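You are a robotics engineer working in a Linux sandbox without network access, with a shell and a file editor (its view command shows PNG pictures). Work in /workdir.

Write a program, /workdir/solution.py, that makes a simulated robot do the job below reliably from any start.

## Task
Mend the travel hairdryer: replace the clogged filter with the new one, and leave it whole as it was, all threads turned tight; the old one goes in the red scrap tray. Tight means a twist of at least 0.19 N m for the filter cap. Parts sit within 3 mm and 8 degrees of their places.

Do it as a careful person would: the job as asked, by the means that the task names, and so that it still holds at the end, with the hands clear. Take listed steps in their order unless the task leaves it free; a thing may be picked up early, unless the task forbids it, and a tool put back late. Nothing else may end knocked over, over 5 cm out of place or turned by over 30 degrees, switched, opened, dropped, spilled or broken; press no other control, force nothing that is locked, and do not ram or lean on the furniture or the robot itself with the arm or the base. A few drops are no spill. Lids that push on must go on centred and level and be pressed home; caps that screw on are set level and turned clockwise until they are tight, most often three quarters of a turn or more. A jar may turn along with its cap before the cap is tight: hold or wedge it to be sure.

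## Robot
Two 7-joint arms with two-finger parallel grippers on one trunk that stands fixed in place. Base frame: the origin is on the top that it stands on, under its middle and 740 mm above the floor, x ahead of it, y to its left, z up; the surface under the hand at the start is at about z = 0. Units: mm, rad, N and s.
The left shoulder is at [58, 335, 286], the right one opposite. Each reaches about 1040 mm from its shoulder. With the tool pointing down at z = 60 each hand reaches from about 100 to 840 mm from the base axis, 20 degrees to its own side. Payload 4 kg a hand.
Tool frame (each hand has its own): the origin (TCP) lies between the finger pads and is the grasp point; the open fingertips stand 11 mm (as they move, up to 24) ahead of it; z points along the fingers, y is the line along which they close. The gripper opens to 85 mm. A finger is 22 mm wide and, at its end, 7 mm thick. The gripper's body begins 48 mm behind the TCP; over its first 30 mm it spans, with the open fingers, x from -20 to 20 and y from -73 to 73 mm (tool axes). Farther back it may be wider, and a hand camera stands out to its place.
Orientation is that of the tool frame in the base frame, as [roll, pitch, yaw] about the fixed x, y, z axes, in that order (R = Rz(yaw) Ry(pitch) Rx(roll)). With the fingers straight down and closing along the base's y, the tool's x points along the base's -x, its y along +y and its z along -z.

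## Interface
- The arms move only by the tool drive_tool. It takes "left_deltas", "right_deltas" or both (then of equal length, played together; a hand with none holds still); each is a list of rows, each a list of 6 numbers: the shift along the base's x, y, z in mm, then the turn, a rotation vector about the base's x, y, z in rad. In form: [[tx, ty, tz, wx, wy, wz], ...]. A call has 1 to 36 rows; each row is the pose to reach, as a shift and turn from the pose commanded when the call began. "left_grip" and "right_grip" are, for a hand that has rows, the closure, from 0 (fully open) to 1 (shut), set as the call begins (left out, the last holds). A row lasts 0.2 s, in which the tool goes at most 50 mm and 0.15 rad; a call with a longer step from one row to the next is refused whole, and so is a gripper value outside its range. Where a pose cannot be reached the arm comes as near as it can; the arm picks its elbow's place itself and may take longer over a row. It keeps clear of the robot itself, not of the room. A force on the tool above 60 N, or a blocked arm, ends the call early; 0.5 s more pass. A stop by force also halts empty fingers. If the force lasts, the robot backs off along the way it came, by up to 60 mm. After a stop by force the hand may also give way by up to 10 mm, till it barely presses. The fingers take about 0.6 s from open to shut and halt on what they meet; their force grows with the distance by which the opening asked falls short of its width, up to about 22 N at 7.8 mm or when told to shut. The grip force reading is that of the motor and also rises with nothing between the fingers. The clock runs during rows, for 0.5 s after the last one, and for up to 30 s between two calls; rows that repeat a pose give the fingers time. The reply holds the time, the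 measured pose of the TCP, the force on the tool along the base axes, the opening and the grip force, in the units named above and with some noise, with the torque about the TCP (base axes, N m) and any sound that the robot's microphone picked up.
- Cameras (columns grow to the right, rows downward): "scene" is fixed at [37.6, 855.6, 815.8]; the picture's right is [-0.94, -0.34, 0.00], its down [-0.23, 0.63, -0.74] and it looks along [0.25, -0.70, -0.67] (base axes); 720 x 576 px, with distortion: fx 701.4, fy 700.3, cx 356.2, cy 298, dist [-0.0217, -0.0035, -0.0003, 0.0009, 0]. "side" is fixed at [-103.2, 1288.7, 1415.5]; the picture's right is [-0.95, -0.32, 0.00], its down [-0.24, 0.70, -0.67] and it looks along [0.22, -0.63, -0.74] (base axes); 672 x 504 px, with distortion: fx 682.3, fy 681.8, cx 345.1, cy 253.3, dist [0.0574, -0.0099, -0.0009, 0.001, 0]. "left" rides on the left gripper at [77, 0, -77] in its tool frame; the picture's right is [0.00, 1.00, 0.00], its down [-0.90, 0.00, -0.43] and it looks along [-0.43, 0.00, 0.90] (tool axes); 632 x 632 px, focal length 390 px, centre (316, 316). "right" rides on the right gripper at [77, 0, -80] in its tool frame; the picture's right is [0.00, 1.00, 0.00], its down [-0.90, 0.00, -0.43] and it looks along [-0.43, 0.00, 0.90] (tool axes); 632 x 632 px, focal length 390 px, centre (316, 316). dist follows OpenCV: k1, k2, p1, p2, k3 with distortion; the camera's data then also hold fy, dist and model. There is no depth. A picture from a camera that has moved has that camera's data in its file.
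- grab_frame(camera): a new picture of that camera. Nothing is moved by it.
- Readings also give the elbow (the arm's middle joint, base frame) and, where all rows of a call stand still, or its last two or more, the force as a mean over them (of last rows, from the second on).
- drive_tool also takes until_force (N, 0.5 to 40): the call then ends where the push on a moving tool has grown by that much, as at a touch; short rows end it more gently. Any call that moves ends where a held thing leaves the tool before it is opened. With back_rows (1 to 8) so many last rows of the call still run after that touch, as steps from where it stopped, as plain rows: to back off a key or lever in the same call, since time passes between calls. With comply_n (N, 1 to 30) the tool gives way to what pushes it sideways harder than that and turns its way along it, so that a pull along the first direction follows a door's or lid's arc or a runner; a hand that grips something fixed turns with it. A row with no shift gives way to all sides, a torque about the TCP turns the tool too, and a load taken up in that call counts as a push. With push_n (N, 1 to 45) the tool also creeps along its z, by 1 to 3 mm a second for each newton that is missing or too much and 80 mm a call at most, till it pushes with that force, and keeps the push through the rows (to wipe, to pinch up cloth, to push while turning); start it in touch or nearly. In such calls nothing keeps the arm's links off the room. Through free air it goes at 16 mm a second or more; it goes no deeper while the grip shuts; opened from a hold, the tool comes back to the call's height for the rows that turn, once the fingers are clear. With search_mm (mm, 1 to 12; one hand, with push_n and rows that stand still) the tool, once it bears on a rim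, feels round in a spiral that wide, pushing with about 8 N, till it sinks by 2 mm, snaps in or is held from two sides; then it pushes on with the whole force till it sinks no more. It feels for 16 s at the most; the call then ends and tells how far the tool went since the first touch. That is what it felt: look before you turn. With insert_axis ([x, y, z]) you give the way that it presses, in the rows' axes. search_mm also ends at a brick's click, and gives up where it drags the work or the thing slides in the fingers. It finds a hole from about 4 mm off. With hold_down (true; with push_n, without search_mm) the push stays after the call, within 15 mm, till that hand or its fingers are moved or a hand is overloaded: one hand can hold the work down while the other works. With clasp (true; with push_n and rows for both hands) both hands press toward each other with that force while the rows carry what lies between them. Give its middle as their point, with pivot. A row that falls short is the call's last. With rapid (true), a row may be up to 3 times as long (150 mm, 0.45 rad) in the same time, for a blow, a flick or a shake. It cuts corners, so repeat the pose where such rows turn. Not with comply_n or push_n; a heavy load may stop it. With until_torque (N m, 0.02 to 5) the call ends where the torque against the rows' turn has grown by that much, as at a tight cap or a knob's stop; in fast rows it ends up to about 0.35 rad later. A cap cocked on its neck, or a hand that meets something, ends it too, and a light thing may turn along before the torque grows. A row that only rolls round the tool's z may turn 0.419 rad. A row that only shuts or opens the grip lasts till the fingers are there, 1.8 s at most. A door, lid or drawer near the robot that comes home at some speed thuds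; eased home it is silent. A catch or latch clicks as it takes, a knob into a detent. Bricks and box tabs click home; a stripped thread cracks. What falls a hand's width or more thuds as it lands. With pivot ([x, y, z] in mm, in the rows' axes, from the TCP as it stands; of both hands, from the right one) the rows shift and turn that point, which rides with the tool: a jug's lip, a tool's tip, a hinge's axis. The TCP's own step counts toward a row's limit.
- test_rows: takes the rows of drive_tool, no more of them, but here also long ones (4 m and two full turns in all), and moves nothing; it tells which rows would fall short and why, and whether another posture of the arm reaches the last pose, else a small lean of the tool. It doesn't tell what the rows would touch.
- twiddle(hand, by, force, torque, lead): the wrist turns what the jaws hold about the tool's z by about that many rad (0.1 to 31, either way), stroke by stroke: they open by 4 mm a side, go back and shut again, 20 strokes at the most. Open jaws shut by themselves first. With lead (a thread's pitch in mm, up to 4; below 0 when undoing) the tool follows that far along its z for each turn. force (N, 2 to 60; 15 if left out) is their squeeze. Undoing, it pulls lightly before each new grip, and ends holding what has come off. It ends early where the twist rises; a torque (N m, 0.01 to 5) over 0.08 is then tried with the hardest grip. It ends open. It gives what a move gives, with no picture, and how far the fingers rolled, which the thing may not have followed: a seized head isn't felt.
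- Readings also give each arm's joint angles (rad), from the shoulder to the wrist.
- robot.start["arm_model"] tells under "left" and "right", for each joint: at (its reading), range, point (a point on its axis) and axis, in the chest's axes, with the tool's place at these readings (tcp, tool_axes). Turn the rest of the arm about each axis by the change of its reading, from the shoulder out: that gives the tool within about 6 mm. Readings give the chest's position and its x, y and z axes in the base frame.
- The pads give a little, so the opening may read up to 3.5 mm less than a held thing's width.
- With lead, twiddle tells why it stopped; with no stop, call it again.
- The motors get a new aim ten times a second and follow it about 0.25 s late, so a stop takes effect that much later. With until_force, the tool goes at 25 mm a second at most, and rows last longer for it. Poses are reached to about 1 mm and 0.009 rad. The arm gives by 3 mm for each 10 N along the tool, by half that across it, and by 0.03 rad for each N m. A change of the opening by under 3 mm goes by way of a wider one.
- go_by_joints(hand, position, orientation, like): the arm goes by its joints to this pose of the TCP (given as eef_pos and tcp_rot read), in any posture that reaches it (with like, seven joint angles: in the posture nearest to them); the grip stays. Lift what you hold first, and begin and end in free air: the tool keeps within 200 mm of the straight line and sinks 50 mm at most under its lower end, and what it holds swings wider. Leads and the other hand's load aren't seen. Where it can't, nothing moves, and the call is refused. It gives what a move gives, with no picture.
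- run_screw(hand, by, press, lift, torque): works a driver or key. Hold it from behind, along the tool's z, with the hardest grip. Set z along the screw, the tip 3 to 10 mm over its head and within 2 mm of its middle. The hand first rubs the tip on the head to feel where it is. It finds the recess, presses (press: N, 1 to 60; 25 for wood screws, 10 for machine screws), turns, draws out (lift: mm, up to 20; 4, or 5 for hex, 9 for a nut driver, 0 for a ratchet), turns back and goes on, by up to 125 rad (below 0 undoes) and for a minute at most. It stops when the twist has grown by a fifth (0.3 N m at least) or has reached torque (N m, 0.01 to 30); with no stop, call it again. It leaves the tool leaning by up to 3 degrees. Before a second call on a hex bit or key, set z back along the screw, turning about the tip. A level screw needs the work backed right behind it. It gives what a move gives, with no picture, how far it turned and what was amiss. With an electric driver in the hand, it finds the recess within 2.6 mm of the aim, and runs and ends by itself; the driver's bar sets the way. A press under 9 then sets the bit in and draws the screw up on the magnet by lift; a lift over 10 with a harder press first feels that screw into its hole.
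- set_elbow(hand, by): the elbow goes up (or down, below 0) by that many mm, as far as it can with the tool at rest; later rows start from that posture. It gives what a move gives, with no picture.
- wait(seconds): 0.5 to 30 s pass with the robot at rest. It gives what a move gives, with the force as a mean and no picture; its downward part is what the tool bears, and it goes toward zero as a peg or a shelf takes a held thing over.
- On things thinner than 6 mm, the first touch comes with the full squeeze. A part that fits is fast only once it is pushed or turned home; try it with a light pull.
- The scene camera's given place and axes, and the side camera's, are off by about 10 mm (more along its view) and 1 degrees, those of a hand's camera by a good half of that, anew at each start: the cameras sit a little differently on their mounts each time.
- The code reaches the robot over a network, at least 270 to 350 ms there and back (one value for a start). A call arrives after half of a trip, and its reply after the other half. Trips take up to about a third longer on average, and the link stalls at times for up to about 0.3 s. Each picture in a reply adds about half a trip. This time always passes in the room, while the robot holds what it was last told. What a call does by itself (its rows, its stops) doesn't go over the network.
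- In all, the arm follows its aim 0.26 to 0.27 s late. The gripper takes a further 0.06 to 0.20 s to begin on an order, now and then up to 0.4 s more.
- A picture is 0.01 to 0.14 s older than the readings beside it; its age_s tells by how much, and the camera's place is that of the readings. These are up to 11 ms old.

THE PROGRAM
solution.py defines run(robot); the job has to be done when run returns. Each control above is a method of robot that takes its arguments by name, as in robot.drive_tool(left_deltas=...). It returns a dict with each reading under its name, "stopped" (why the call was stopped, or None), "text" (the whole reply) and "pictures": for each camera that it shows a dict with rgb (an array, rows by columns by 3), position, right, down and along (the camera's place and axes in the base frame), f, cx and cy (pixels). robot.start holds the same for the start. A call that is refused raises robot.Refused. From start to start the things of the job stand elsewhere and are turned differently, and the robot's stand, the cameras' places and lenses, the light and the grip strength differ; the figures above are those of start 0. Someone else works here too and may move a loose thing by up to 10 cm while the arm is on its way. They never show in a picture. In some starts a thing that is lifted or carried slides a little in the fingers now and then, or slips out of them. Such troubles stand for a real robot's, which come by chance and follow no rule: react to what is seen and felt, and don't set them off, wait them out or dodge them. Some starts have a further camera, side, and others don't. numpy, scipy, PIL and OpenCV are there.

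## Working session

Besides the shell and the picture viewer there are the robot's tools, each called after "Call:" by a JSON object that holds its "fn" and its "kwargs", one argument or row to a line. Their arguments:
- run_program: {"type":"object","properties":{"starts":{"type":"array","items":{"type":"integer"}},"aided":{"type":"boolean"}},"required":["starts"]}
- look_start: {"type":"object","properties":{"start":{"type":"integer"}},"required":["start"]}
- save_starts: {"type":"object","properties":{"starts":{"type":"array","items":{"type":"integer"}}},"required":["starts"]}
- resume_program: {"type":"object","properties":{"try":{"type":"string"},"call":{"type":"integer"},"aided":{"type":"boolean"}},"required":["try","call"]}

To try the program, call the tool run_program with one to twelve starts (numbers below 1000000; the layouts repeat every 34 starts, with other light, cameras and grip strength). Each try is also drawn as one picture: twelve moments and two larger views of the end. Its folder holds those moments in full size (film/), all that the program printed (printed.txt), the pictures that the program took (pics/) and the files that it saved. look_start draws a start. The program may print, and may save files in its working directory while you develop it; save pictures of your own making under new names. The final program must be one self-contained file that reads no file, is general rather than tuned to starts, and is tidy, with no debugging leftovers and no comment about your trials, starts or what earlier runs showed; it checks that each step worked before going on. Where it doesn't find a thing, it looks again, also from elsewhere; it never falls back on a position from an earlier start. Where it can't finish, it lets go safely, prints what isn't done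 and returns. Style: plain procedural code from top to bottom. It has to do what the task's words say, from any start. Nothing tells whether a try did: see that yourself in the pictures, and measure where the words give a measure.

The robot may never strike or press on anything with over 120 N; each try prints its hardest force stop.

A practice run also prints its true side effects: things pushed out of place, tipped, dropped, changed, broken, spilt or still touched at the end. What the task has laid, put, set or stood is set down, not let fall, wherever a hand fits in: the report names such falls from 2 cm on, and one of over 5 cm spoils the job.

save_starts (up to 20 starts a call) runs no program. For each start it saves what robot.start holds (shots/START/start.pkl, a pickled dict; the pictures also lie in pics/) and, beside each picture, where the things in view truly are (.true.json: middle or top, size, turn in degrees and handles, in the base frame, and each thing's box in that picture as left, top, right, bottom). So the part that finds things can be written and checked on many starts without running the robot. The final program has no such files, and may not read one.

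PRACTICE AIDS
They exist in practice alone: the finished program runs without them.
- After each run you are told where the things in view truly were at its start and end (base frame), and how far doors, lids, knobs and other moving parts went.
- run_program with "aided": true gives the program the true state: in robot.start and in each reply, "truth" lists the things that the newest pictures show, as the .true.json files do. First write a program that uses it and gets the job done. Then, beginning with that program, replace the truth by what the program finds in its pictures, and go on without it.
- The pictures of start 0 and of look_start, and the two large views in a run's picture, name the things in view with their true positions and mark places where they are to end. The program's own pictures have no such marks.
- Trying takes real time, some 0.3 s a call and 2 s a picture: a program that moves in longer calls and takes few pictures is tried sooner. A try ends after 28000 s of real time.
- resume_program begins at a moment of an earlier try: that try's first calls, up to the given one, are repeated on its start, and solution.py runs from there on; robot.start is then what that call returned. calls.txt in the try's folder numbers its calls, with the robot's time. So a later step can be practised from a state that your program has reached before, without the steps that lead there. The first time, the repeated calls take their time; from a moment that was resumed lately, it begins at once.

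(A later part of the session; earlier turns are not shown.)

```bash
cd /workdir && wc -l runs/033_start3408/log.txt; grep -v -E "^(drive|test)" runs/033_start3408/log.txt | cut -c1-220 | tail -90
```

```text
252 runs/033_start3408/log.txt
#132 276s drive touch<lower_on_neck<feel_into_place<screw_cap_on r p[201.2, 303.0, 170.9] r[0.0, 0.75] w56.4 q[1.3, 0.9, -0.1, 0.8, 0.1, 1.4, -0.7] stopped in row 6 (right hand): the force on the tool changed by as much 
#133 277s drive feel_into_place<screw_cap_on<insist<run r p[200.3, 302.2, 181.6] r[0.0, 0.75] w56.4 q[1.3, 0.9, -0.1, 0.8, 0.1, 1.4, -0.7]  
#134 look right look<feel_into_place<screw_cap_on<insist
    cap: level[199.3 299.8 181.6] top[201.6 302.1 185.1] score 1.55 tilt 0.3 tone 0.13 contrast 0.43
#135 280s drive home_in<lower_on_neck<feel_into_place<screw_cap_on r p[201.3, 302.8, 181.0] r[0.0, 0.75] w56.4 q[1.3, 0.9, -0.1, 0.8, 0.1, 1.4, -0.6]  
#136 281s drive home_in<lower_on_neck<feel_into_place<screw_cap_on r p[201.8, 303.6, 178.7] r[0.0, 0.75] w56.4 q[1.3, 0.9, -0.1, 0.8, 0.1, 1.4, -0.6]  
#137 283s drive touch<lower_on_neck<feel_into_place<screw_cap_on r p[201.4, 304.0, 170.9] r[0.0, 0.75] w56.4 q[1.3, 0.9, -0.1, 0.8, 0.1, 1.4, -0.7] stopped in row 9 (right hand): the force on the tool changed by as much 
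#138 284s drive feel_into_place<screw_cap_on<insist<run r p[200.6, 302.7, 180.9] r[0.0, 0.75] w56.4 q[1.3, 0.9, -0.1, 0.8, 0.1, 1.4, -0.7]  
#139 look right look<feel_into_place<screw_cap_on<insist
    cap: level[199.2 300.3 180.9] top[201.7 302.8 184.8] score 1.57 tilt 0.4 tone 0.14 contrast 0.44
#140 286s drive home_in<lower_on_neck<feel_into_place<screw_cap_on r p[202.6, 301.7, 181.2] r[0.0, 0.75] w56.4 q[1.3, 0.9, -0.1, 0.8, 0.1, 1.4, -0.6]  
#141 288s drive home_in<lower_on_neck<feel_into_place<screw_cap_on r p[203.2, 300.9, 178.5] r[0.0, 0.75] w56.4 q[1.3, 0.9, -0.1, 0.8, 0.1, 1.4, -0.6]  
#142 289s drive home_in<lower_on_neck<feel_into_place<screw_cap_on r p[201.3, 300.9, 176.1] r[0.0, 0.75] w56.4 q[1.3, 0.9, -0.1, 0.8, 0.1, 1.4, -0.6]  
#143 290s drive home_in<lower_on_neck<feel_into_place<screw_cap_on r p[202.9, 300.9, 174.9] r[0.0, 0.75] w56.4 q[1.3, 0.9, -0.1, 0.8, 0.1, 1.4, -0.6]  
#144 291s drive home_in<lower_on_neck<feel_into_place<screw_cap_on r p[202.0, 301.7, 175.0] r[0.0, 0.75] w56.4 q[1.3, 0.9, -0.1, 0.8, 0.1, 1.4, -0.6]  
#145 292s drive home_in<lower_on_neck<feel_into_place<screw_cap_on r p[202.1, 301.6, 175.0] r[0.0, 0.75] w56.4 q[1.3, 0.9, -0.1, 0.8, 0.1, 1.4, -0.6]  
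#146 294s drive touch<lower_on_neck<feel_into_place<screw_cap_on r p[202.2, 302.0, 171.0] r[-0.0, 0.75] w56.4 q[1.3, 0.9, -0.1, 0.8, 0.1, 1.4, -0.6] stopped in row 6 (right hand): the force on the tool changed by as much
#147 295s drive feel_into_place<screw_cap_on<insist<run r p[202.0, 301.6, 180.4] r[-0.0, 0.75] w56.4 q[1.3, 0.9, -0.1, 0.8, 0.1, 1.4, -0.6]  
#148 look right look<feel_into_place<screw_cap_on<insist
    cap: level[200.9 299.3 180.4] top[203.2 301.7 184. ] score 1.57 tilt 0.1 tone 0.12 contrast 0.43
#149 297s drive home_in<lower_on_neck<feel_into_place<screw_cap_on r p[201.0, 303.0, 180.6] r[-0.0, 0.75] w56.4 q[1.3, 0.9, -0.1, 0.8, 0.1, 1.4, -0.6]  
#150 298s drive home_in<lower_on_neck<feel_into_place<screw_cap_on r p[201.1, 302.9, 178.0] r[-0.0, 0.75] w56.4 q[1.3, 0.9, -0.1, 0.8, 0.1, 1.4, -0.7]  
#151 299s drive home_in<lower_on_neck<feel_into_place<screw_cap_on r p[201.0, 302.7, 175.5] r[-0.0, 0.75] w56.4 q[1.3, 0.9, -0.1, 0.8, 0.1, 1.4, -0.7]  
#152 300s drive home_in<lower_on_neck<feel_into_place<screw_cap_on r p[200.9, 303.0, 174.8] r[-0.0, 0.75] w56.4 q[1.3, 0.9, -0.1, 0.8, 0.1, 1.4, -0.7]  
#153 301s drive home_in<lower_on_neck<feel_into_place<screw_cap_on r p[200.3, 302.2, 173.7] r[-0.0, 0.75] w56.4 q[1.3, 0.9, -0.1, 0.8, 0.1, 1.4, -0.7]  
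#154 302s drive home_in<lower_on_neck<feel_into_place<screw_cap_on r p[200.9, 302.0, 172.4] r[-0.0, 0.75] w56.4 q[1.3, 0.9, -0.1, 0.8, 0.1, 1.4, -0.7]  
#155 304s drive touch<lower_on_neck<feel_into_place<screw_cap_on r p[200.3, 301.6, 171.1] r[-0.0, 0.75] w56.4 q[1.3, 0.9, -0.1, 0.8, 0.1, 1.4, -0.7] stopped in row 6 (right hand): the force on the tool changed by as much
#156 305s drive feel_into_place<screw_cap_on<insist<run r p[199.4, 301.4, 179.7] r[0.0, 0.75] w56.4 q[1.3, 0.9, -0.1, 0.8, 0.1, 1.4, -0.7]  
#157 look right look<feel_into_place<screw_cap_on<insist
    cap: level[197.7 298.7 179.7] top[200.3 301.2 183.6] score 1.57 tilt 0.3 tone 0.13 contrast 0.43
#158 308s drive home_in<lower_on_neck<feel_into_place<screw_cap_on r p[202.8, 301.5, 179.7] r[0.0, 0.75] w56.4 q[1.3, 0.9, -0.1, 0.8, 0.1, 1.4, -0.6]  
#159 308s drive home_in<lower_on_neck<feel_into_place<screw_cap_on r p[203.9, 302.8, 177.6] r[0.0, 0.75] w56.4 q[1.3, 0.9, -0.1, 0.8, 0.1, 1.4, -0.6]  
#160 310s drive home_in<lower_on_neck<feel_into_place<screw_cap_on r p[203.0, 302.2, 175.1] r[0.0, 0.75] w56.4 q[1.3, 0.9, -0.1, 0.8, 0.1, 1.4, -0.6]  
#161 312s drive touch<lower_on_neck<feel_into_place<screw_cap_on r p[203.5, 302.5, 171.2] r[0.0, 0.75] w56.4 q[1.3, 0.9, -0.1, 0.8, 0.1, 1.4, -0.6] stopped in row 6 (right hand): the force on the tool changed by as much 
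#162 313s drive feel_into_place<screw_cap_on<insist<run r p[202.6, 302.8, 180.7] r[0.0, 0.75] w56.4 q[1.3, 0.9, -0.1, 0.8, 0.1, 1.4, -0.6]  
#163 look right look<feel_into_place<screw_cap_on<insist
    cap: level[201.3 299.9 180.7] top[203.8 302.3 184.5] score 1.56 tilt 0.3 tone 0.13 contrast 0.43
#164 315s drive home_in<lower_on_neck<feel_into_place<screw_cap_on r p[202.7, 304.3, 179.5] r[0.0, 0.75] w56.4 q[1.3, 0.9, -0.1, 0.8, 0.1, 1.4, -0.6]  
#165 316s drive home_in<lower_on_neck<feel_into_place<screw_cap_on r p[202.7, 304.3, 178.3] r[-0.0, 0.75] w56.4 q[1.3, 0.9, -0.1, 0.8, 0.1, 1.4, -0.6]  
#166 317s drive home_in<lower_on_neck<feel_into_place<screw_cap_on r p[202.2, 305.1, 176.4] r[0.0, 0.75] w56.4 q[1.3, 0.9, -0.1, 0.8, 0.1, 1.4, -0.6]  
#167 318s drive home_in<lower_on_neck<feel_into_place<screw_cap_on r p[203.1, 304.3, 173.9] r[0.0, 0.75] w56.4 q[1.3, 0.9, -0.1, 0.8, 0.1, 1.4, -0.6]  
#168 319s drive home_in<lower_on_neck<feel_into_place<screw_cap_on r p[202.2, 304.9, 174.0] r[0.0, 0.75] w56.4 q[1.3, 0.9, -0.1, 0.8, 0.1, 1.4, -0.6]  
#169 321s drive touch<lower_on_neck<feel_into_place<screw_cap_on r p[202.8, 305.1, 171.0] r[0.0, 0.75] w56.4 q[1.3, 0.9, -0.1, 0.8, 0.1, 1.4, -0.6] stopped in row 5 (right hand): the force on the tool changed by as much 
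#170 322s drive feel_into_place<screw_cap_on<insist<run r p[201.8, 305.4, 181.0] r[-0.0, 0.75] w56.4 q[1.3, 0.9, -0.1, 0.8, 0.1, 1.4, -0.6]  
#171 look right look<feel_into_place<screw_cap_on<insist
    cap: level[200.8 303.5 181. ] top[202.9 305.6 184.3] score 1.56 tilt 0.5 tone 0.12 contrast 0.43
#172 325s drive home_in<lower_on_neck<feel_into_place<screw_cap_on r p[201.5, 301.1, 181.3] r[-0.0, 0.75] w56.4 q[1.3, 0.9, -0.1, 0.8, 0.1, 1.4, -0.6]  
#173 326s drive home_in<lower_on_neck<feel_into_place<screw_cap_on r p[201.0, 300.2, 178.6] r[0.0, 0.75] w56.4 q[1.3, 0.9, -0.1, 0.8, 0.1, 1.4, -0.6]  
#174 328s drive touch<lower_on_neck<feel_into_place<screw_cap_on r p[202.0, 300.4, 171.2] r[0.0, 0.75] w56.4 q[1.3, 0.9, -0.1, 0.8, 0.1, 1.4, -0.6] stopped in row 9 (right hand): the force on the tool changed by as much 
#175 329s drive feel_into_place<screw_cap_on<insist<run r p[201.7, 299.8, 182.1] r[0.0, 0.75] w56.4 q[1.3, 0.9, -0.1, 0.8, 0.1, 1.4, -0.6]  
#176 look right look<feel_into_place<screw_cap_on<insist
    cap: level[200.5 297.5 182.1] top[202.9 300.  185.9] score 1.54 tilt 0.6 tone 0.14 contrast 0.48
#177 332s drive home_in<lower_on_neck<feel_into_place<screw_cap_on r p[200.8, 303.3, 180.7] r[0.0, 0.75] w56.4 q[1.3, 0.9, -0.1, 0.8, 0.1, 1.4, -0.6]  
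#178 333s drive home_in<lower_on_neck<feel_into_place<screw_cap_on r p[201.2, 303.0, 178.9] r[0.0, 0.75] w56.4 q[1.3, 0.9, -0.1, 0.8, 0.1, 1.4, -0.6]  
#179 334s drive home_in<lower_on_neck<feel_into_place<screw_cap_on r p[200.4, 304.0, 176.7] r[0.0, 0.75] w56.4 q[1.3, 0.9, -0.1, 0.8, 0.1, 1.4, -0.7]  
#180 336s drive touch<lower_on_neck<feel_into_place<screw_cap_on r p[200.9, 303.5, 171.2] r[-0.0, 0.75] w56.4 q[1.3, 0.9, -0.1, 0.8, 0.1, 1.4, -0.7] stopped in row 7 (right hand): the force on the tool changed by as much
#181 337s drive feel_into_place<screw_cap_on<insist<run r p[199.8, 304.4, 182.2] r[0.0, 0.75] w56.4 q[1.3, 0.9, -0.1, 0.8, 0.1, 1.4, -0.7]  
#182 look right look<feel_into_place<screw_cap_on<insist
    cap: level[198.6 302.2 182.2] top[200.9 304.5 185.8] score 1.54 tilt 0.6 tone 0.13 contrast 0.43
#183 339s drive home_in<lower_on_neck<feel_into_place<screw_cap_on r p[203.2, 301.8, 181.1] r[-0.0, 0.75] w56.4 q[1.3, 0.9, -0.1, 0.8, 0.1, 1.4, -0.6]  
#184 340s drive home_in<lower_on_neck<feel_into_place<screw_cap_on r p[203.3, 300.1, 178.4] r[0.0, 0.75] w56.4 q[1.3, 0.9, -0.1, 0.8, 0.1, 1.4, -0.6]  
#185 342s drive home_in<lower_on_neck<feel_into_place<screw_cap_on r p[202.4, 300.8, 176.7] r[0.0, 0.75] w56.4 q[1.3, 0.9, -0.1, 0.8, 0.1, 1.4, -0.6]  
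#186 343s drive home_in<lower_on_neck<feel_into_place<screw_cap_on r p[203.9, 300.8, 175.1] r[0.0, 0.75] w56.4 q[1.3, 0.9, -0.1, 0.8, 0.1, 1.4, -0.6]  
#187 344s drive home_in<lower_on_neck<feel_into_place<screw_cap_on r p[203.2, 300.1, 174.6] r[0.0, 0.75] w56.4 q[1.3, 0.9, -0.1, 0.8, 0.1, 1.4, -0.6]  
#188 345s drive home_in<lower_on_neck<feel_into_place<screw_cap_on r p[203.9, 300.9, 174.0] r[0.0, 0.75] w56.4 q[1.3, 0.9, -0.1, 0.8, 0.1, 1.4, -0.6]  
#189 347s drive touch<lower_on_neck<feel_into_place<screw_cap_on r p[203.5, 301.7, 171.1] r[-0.0, 0.75] w56.4 q[1.3, 0.9, -0.1, 0.8, 0.1, 1.4, -0.6] stopped in row 6 (right hand): the force on the tool changed by as much
#190 348s drive feel_into_place<screw_cap_on<insist<run r p[201.9, 299.7, 180.4] r[0.0, 0.75] w56.4 q[1.3, 0.9, -0.1, 0.8, 0.1, 1.4, -0.6]  
#191 look right look<feel_into_place<screw_cap_on<insist
    cap: level[200.6 297.4 180.4] top[203.1 299.9 184.3] score 1.54 tilt 0.5 tone 0.14 contrast 0.45
#192 350s drive home_in<lower_on_neck<feel_into_place<screw_cap_on r p[201.0, 302.2, 180.3] r[0.0, 0.75] w56.4 q[1.3, 0.9, -0.1, 0.8, 0.1, 1.4, -0.6]  
#193 351s drive home_in<lower_on_neck<feel_into_place<screw_cap_on r p[200.7, 302.7, 177.0] r[0.0, 0.75] w56.4 q[1.3, 0.9, -0.1, 0.8, 0.1, 1.4, -0.6]  
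#194 352s drive home_in<lower_on_neck<feel_into_place<screw_cap_on r p[200.0, 301.4, 175.9] r[0.0, 0.75] w56.4 q[1.3, 0.9, -0.1, 0.8, 0.1, 1.4, -0.7]  
#195 354s drive touch<lower_on_neck<feel_into_place<screw_cap_on r p[200.6, 302.3, 171.1] r[0.0, 0.75] w56.4 q[1.3, 0.9, -0.1, 0.8, 0.1, 1.4, -0.7] stopped in row 7 (right hand): the force on the tool changed by as much 
#196 355s drive feel_into_place<screw_cap_on<insist<run r p[198.7, 301.4, 180.5] r[0.0, 0.75] w56.4 q[1.3, 0.9, -0.1, 0.8, 0.1, 1.4, -0.7]  
#197 look right look<feel_into_place<screw_cap_on<insist
    cap: level[197.5 298.8 180.5] top[199.9 301.2 184.3] score 1.54 tilt 0.5 tone 0.14 contrast 0.46
#198 358s drive home_in<lower_on_neck<feel_into_place<screw_cap_on r p[203.5, 302.8, 180.6] r[0.0, 0.75] w56.4 q[1.3, 0.9, -0.1, 0.8, 0.1, 1.4, -0.6]  
#199 359s drive home_in<lower_on_neck<feel_into_place<screw_cap_on r p[203.6, 303.0, 179.1] r[0.0, 0.75] w56.4 q[1.3, 0.9, -0.1, 0.8, 0.1, 1.4, -0.6]  
#200 362s drive touch<lower_on_neck<feel_into_place<screw_cap_on r p[204.0, 302.6, 166.2] r[0.0, 0.75] w56.4 q[1.3, 0.9, -0.1, 0.8, 0.1, 1.4, -0.6] stopped in row 11 (right hand): the force on the tool changed by as much
#201 417s twidd twiddle<screw_cap_on<insist<run r p[204.0, 305.0, 163.6] r[0.01, 1.7] w70.1 q[1.3, 1.0, -0.3, 0.8, 0.2, 1.4, 0.2] the twist at the wrist rose to the torque asked for ['fingers rolled: 9.215', 'strokes: 6'
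#202 419s drive set_opening<screw_cap_on<insist<run r p[204.0, 305.1, 163.5] r[0.01, 1.7] w85.1 q[1.3, 1.0, -0.3, 0.8, 0.2, 1.4, 0.2]  
#203 420s drive rise<screw_cap_on<insist<run r p[203.9, 303.9, 219.2] r[0.0, 1.7] w85.1 q[1.3, 0.9, -0.3, 0.7, 0.2, 1.6, 0.3]  
#204 423s drive travel<seen_on_dryer<check_seated<screw_cap_on r p[202.5, 302.0, 219.7] r[0.0, 0.74] w85.1 q[1.3, 0.9, -0.1, 0.7, 0.1, 1.5, -0.6]  
#205 look right look<seen_on_dryer<check_seated<screw_cap_on
    cap: level[206.6 304.6 171.5] top[204.7 302.7 166.4] score 1.21 tilt 0.3 tone 0.78 contrast 1.00
    new filter: level[204.8 302.8 160. ] top[205.2 303.3 161.3] score 1.00 tilt 0.2 tone 0.75 contrast 0.94
Done: screw the cap on tight
#206 425s drive rise<clear_away<insist<run l p[60.7, 589.3, 397.7] r[0.0, 1.57] w85.3 q[0.0, -0.5, 1.0, 1.7, 0.4, 1.7, -0.6]  
#207 427s drive rise<clear_away<insist<run r p[204.4, 301.0, 300.2] r[0.0, 0.75] w85.1 q[1.3, 1.0, -0.1, 0.4, 0.1, 1.8, -0.6]  
yaw 0.7484130445655037 handle 0.03490658503988659 tray namespace(middle=array([211.4, 136.7,   4. ]), yaw=np.float64(1.317122243481579))
```

```bash
cd /workdir && grep -n -E "^    (cap|new filter|empty well|clogged|calib)|look|touch|twidd" runs/033_start3408/log.txt | cut -c1-200 | sed -n 1,70p; cat runs/033_start3408/printed.txt; head -c 1500 runs/033_start3408/calls.txt
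```

```text
1:#1 6s drive travel<use<look_around<find_things r p[320.1, -329.7, 400.4] r[0.0, -0.0] w85.2 q[0.5, -0.2, 0.4, 1.7, 0.1, 1.6, -0.1]  
2:#2 14s drive look_around<find_things<insist<run l p[243.3, 146.6, 401.1] r[-0.0, -0.78] w85.3 q[1.1, -0.1, 0.3, 1.7, 0.0, 1.6, -0.1]  
3:#3 look left look<look_around<find_things<insist
4:#4 16s drive look_around<find_things<insist<run l p[319.6, 331.5, 399.2] r[0.0, 0.0] w85.3 q[0.8, -0.2, 0.6, 1.7, 0.1, 1.6, -0.2]  
5:#5 look left look<look_around<find_things<insist
6:#6 20s drive look_around<find_things<insist<run l p[246.9, 514.7, 399.5] r[0.0, 0.78] w85.3 q[0.5, -0.3, 0.9, 1.7, 0.2, 1.6, -0.4]  
7:#7 look left look<look_around<find_things<insist
8:#8 23s drive look_around<find_things<insist<run l p[60.6, 588.5, 397.6] r[0.0, 1.57] w85.3 q[0.0, -0.5, 1.0, 1.7, 0.4, 1.7, -0.6]  
9:#9 look left look<look_around<find_things<insist
12:    calib [[203.1, 302.8, 166.5], [332.2, 186.0, 22.0]] {'left': array([ 2.5,  0.2,  0.3,  0.4,  0.1, -0.3]), 'right': array([ 0., -0., -0.,  0., -0., -0.])}
14:#11 look right look<calibrate_on<find_things<insist
15:    cap: level[206.8 305.1 166.5] top[205.4 303.8 161.5] score 1.29 tilt 0.9 tone 0.51 contrast 0.62
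17:#13 look right look<calibrate_on<find_things<insist
18:    cap: level[207.4 298.9 166.5] top[205.  300.3 161.6] score 1.40 tilt 0.6 tone 0.35 contrast 1.00
20:#15 look right look<calibrate_on<find_things<insist
21:    cap: level[202.4 308.1 166.5] top[203.6 305.8 161.9] score 1.35 tilt 0.0 tone 0.29 contrast 0.68
23:#17 look right look<calibrate_on<find_things<insist
24:    cap: level[207.8 306.8 166.5] top[206.3 304.1 162. ] score 1.53 tilt 0.3 tone 0.41 contrast 0.60
25:    calib [[203.1, 302.8, 166.5], [332.2, 186.0, 22.0], [203.6, 302.8, 166.5]] {'left': array([ 2.5,  0.2,  0.3,  0.4,  0.1, -0.3]), 'right': array([-2.7,  4.5, -3. ,  0.1,  0.5,  0.3])}
26:    calib [[203.5, 302.8, 166.5], [333.0, 185.9, 22.0]] {'left': array([ 2.2, -0.5, -0.7,  0.4,  0.2, -0.3]), 'right': array([-2.7,  4.5, -3.1,  0.1,  0.5,  0.3])}
29:#19 look right look<confirm<pick_up<take_cap_off
30:    cap: level[203.4 302.9 166.5] top[203.4 302.9 166.4] score 1.44 tilt 0.1 tone 0.54 contrast 0.67
32:#21 look right look<confirm<pick_up<take_cap_off
33:    cap: level[203.7 302.9 166.4] top[203.5 302.8 166.2] score 1.56 tilt 0.4 tone 0.44 contrast 0.69
36:#24 57s drive touch<take<pick_up<take_cap_off r p[202.4, 302.4, 159.5] r[0.0, 0.75] w75.2 q[1.4, 0.9, 0.0, 0.8, -0.0, 1.4, -0.6]  
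37:#25 120s twidd twiddle<take<pick_up<take_cap_off r p[202.6, 302.9, 171.3] r[0.0, 2.32] w56.9 q[1.2, 1.0, -0.4, 0.8, 0.3, 1.4, 0.8] it has come off its thread and is still held ['fingers rolled: -10
43:#32 135s drive touch<set_down<set_aside<take_cap_off r p[344.2, 82.4, 27.0] r[0.0, 1.23] w56.9 q[0.9, 0.8, -0.2, 1.7, 0.2, 0.7, 0.1] stopped in row 21 (right hand): the force on the tool changed by
49:#37 look right look<confirm<pick_up<scrap_old_filter
50:    clogged filter: level[204.6 301.7 160. ] top[204.7 301.9 160.4] score 2.00 tilt 1.0 tone 0.84 contrast 0.57
52:#39 look right look<confirm<pick_up<scrap_old_filter
53:    clogged filter: level[204.8 302.  160.4] top[204.7 301.9 160.3] score 1.89 tilt 0.9 tone 0.81 contrast 0.56
58:#44 151s drive touch<take<pick_up<scrap_old_filter r p[204.4, 301.4, 168.5] r[-0.0, 0.74] w55.8 q[1.3, 0.9, -0.1, 0.8, 0.1, 1.4, -0.6]  
64:#51 look right look<scrap_old_filter<insist<run
66:#53 169s drive touch<set_down<scrap_old_filter<insist r p[210.5, 138.0, 35.0] r[-0.0, 2.83] w38.3 q[1.0, 0.8, -0.5, 1.7, 0.5, 0.8, 1.2] stopped in row 19 (right hand): the force on the tool changed
70:#57 look right look<scrap_old_filter<insist<run
71:    clogged filter: level[211.1 137.2  26. ] top[211.1 137.2  26.3] score 2.05 tilt 0.7 tone 0.56 contrast 0.51
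74:#60 look right look<confirm<pick_up<bring_over_neck
75:    new filter: level[333.3 184.3  22. ] top[333.1 184.4  22.7] score 1.80 tilt 1.2 tone 1.89 contrast 1.02
77:#62 look right look<confirm<pick_up<bring_over_neck
78:    new filter: level[333.4 185.   22. ] top[333.4 185.   22.1] score 1.93 tilt 0.2 tone 1.56 contrast 1.04
79:    new filter: level[333.5 185.   22. ] top[333.5 185.   22. ] score 1.89 tilt 0.1 tone 1.56 contrast 1.04
86:#69 189s drive touch<take<pick_up<bring_over_neck r p[333.2, 186.6, 28.8] r[0.0, 2.66] w56.1 q[0.9, 1.0, -0.5, 1.3, 0.5, 1.0, 1.3]  
91:#74 look right look<bring_over_neck<fit_new_filter<insist
92:    new filter: level[190.4 289.9 249.1] top[192.7 292.3 253.1] score 1.77 tilt 0.9 tone 0.96 contrast 0.91
93:    empty well: level[203.1 301.6 137.2] top[203.1 301.6 136.9] score 1.85 tilt 0.4 tone 0.80 contrast 1.22
95:#76 look right look<bring_over_neck<fit_new_filter<insist
96:    new filter: level[203.1 297.4 187.5] top[204.8 299.1 190.5] score 1.81 tilt 0.8 tone 0.91 contrast 0.88
101:#81 209s drive touch<lower_on_neck<feel_into_place<fit_new_filter r p[202.7, 304.5, 167.3] r[0.0, 0.75] w38.4 q[1.3, 0.9, -0.1, 0.8, 0.1, 1.4, -0.6] stopped in row 11 (right hand): the force on th
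106:#86 look right look<seen_on_dryer<check_seated<fit_new_filter
107:    new filter: level[205.1 305.3 165. ] top[203.3 303.6 160.2] score 1.84 tilt 0.1 tone 2.21 contrast 0.96
108:    empty well: level[201.2 306.9 137.2] top[203.8 309.1 145.1] score 0.36 tilt 19.8 tone 1.85 contrast 2.34
111:#89 look right look<confirm<pick_up<bring_over_neck
112:    cap: level[343.9  82.2  31.5] top[343.9  82.4  32.1] score 0.92 tilt 1.0 tone 0.40 contrast 0.84
114:#91 look right look<confirm<pick_up<bring_over_neck
115:    cap: level[344.8  82.9  31.5] top[344.7  82.3  30.5] score 1.32 tilt 0.4 tone 0.21 contrast 0.65
116:    cap: level[341.3  65.1   2. ] top[341.6  67.9   6.6] score 0.53 tilt 0.9 tone 0.20 contrast 1.09
123:#98 231s drive touch<take<pick_up<bring_over_neck r p[343.4, 82.1, 26.9] r[0.0, 1.49] w75.4 q[0.8, 0.8, -0.2, 1.6, 0.3, 0.7, 0.3]  
128:#103 look right look<bring_over_neck<screw_cap_on<insist
129:    cap: level[191.7 289.7 259.2] top[194.1 292.2 263. ] score 1.61 tilt 0.8 tone 0.22 contrast 0.67
130:    new filter: level[202.9 303.6 160. ] top[203.1 303.7 160.9] score 1.18 tilt 3.1 tone 1.11 contrast 0.98
132:#105 look right look<bring_over_neck<screw_cap_on<insist
133:    cap: level[201.2 300.5 192.5] top[203.2 302.5 195.6] score 1.52 tilt 0.6 tone 0.13 contrast 0.43
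137:#109 249s drive touch<lower_on_neck<feel_into_place<screw_cap_on r p[202.7, 301.7, 171.0] r[0.0, 0.75] w56.4 q[1.3, 0.9, -0.1, 0.8, 0.1, 1.4, -0.6] stopped in row 8 (right hand): the force on the 
139:#111 look right look<feel_into_place<screw_cap_on<insist
140:    cap: level[201.8 298.  181. ] top[204.3 300.6 184.9] score 1.58 tilt 0.1 tone 0.16 contrast 0.48
143:#114 256s drive touch<lower_on_neck<feel_into_place<screw_cap_on r p[201.1, 302.9, 171.0] r[0.0, 0.75] w56.4 q[1.3, 0.9, -0.1, 0.8, 0.1, 1.4, -0.7] stopped in row 8 (right hand): the force on the 
145:#116 look right look<feel_into_place<screw_cap_on<insist
146:    cap: level[199.6 299.7 181.4] top[202.  302.1 185. ] score 1.55 tilt 0.0 tone 0.12 contrast 0.40
153:#123 266s drive touch<lower_on_neck<feel_into_place<screw_cap_on r p[202.6, 304.0, 170.4] r[0.0, 0.75] w56.4 q[1.3, 1.0, -0.1, 0.8, 0.1, 1.4, -0.6] stopped in row 6 (right hand): the force on the 
155:#125 look right look<feel_into_place<screw_cap_on<insist
1 5.8 s drive_tool
2 13.5 s drive_tool
3 13.8 s grab_frame
4 16.4 s drive_tool
5 16.8 s grab_frame
6 20.1 s drive_tool
7 20.4 s grab_frame
8 22.9 s drive_tool
9 23.2 s grab_frame
10 32.0 s drive_tool
11 32.4 s grab_frame
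12 36.0 s drive_tool
13 36.3 s grab_frame
14 42.4 s drive_tool
15 42.7 s grab_frame
16 45.9 s drive_tool
17 46.2 s grab_frame
18 49.9 s drive_tool
19 50.2 s grab_frame
20 51.7 s drive_tool
21 52.0 s grab_frame
22 53.5 s drive_tool
23 54.5 s drive_tool
24 57.2 s drive_tool
25 119.8 s twiddle
26 121.7 s drive_tool
27 122.7 s drive_tool
28 125.4 s drive_tool
29 126.0 s test_rows
30 128.6 s drive_tool
31 130.2 s drive_tool
32 135.2 s drive_tool
33 137.0 s drive_tool
34 138.4 s drive_tool
35 140.5 s drive_tool
36 143.0 s drive_tool
37 143.3 s grab_frame
38 144.6 s drive_tool
39 144.9 s grab_frame
40 146.2 s drive_tool
41 147.3 s drive_tool
42 148.3 s drive_tool
43 149.3 s drive_tool
44 151.2 s drive_tool
45 153.2 s drive_tool
46 155.0 s drive_tool
47 156.1 s drive_tool
48 156.7 s test_rows
49 161.3 s drive_tool
50 162.6 s drive_tool
51 162.9 s grab_frame
52 164.4 s drive_tool
53 169.2 s drive_tool
54 171.2 s drive_tool
55 172.6 s drive_tool
56 174.6 s drive_tool
57 174.9 s grab_frame
58 176.1 s test_rows
59 177.8 s drive_tool
60 178.2 s grab_frame
61 180.0 s drive_tool
62 180.3 s grab_frame
63 181.7 s drive_tool
64 182.8 s drive_tool
65 183.8 s drive_tool
66 184.8 s drive_tool
67 185.8 s drive_tool
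68 186.9 s drive_tool
69 188.7 s drive_tool
70 190.9 s drive_tool
```

```bash
cd /workdir && cp prog.py solution.py && python3 -m py_compile solution.py && grep -n -E "open\(|truth|pickle|imwrite|savez|sleep" solution.py; python3 -m pyflakes solution.py 2>/dev/null; awk 'length>110' solution.py | wc -l; md5sum prog.py solution.py
```

```text
0
89550d383fe5d1234321465a06950a19  prog.py
89550d383fe5d1234321465a06950a19  solution.py
```

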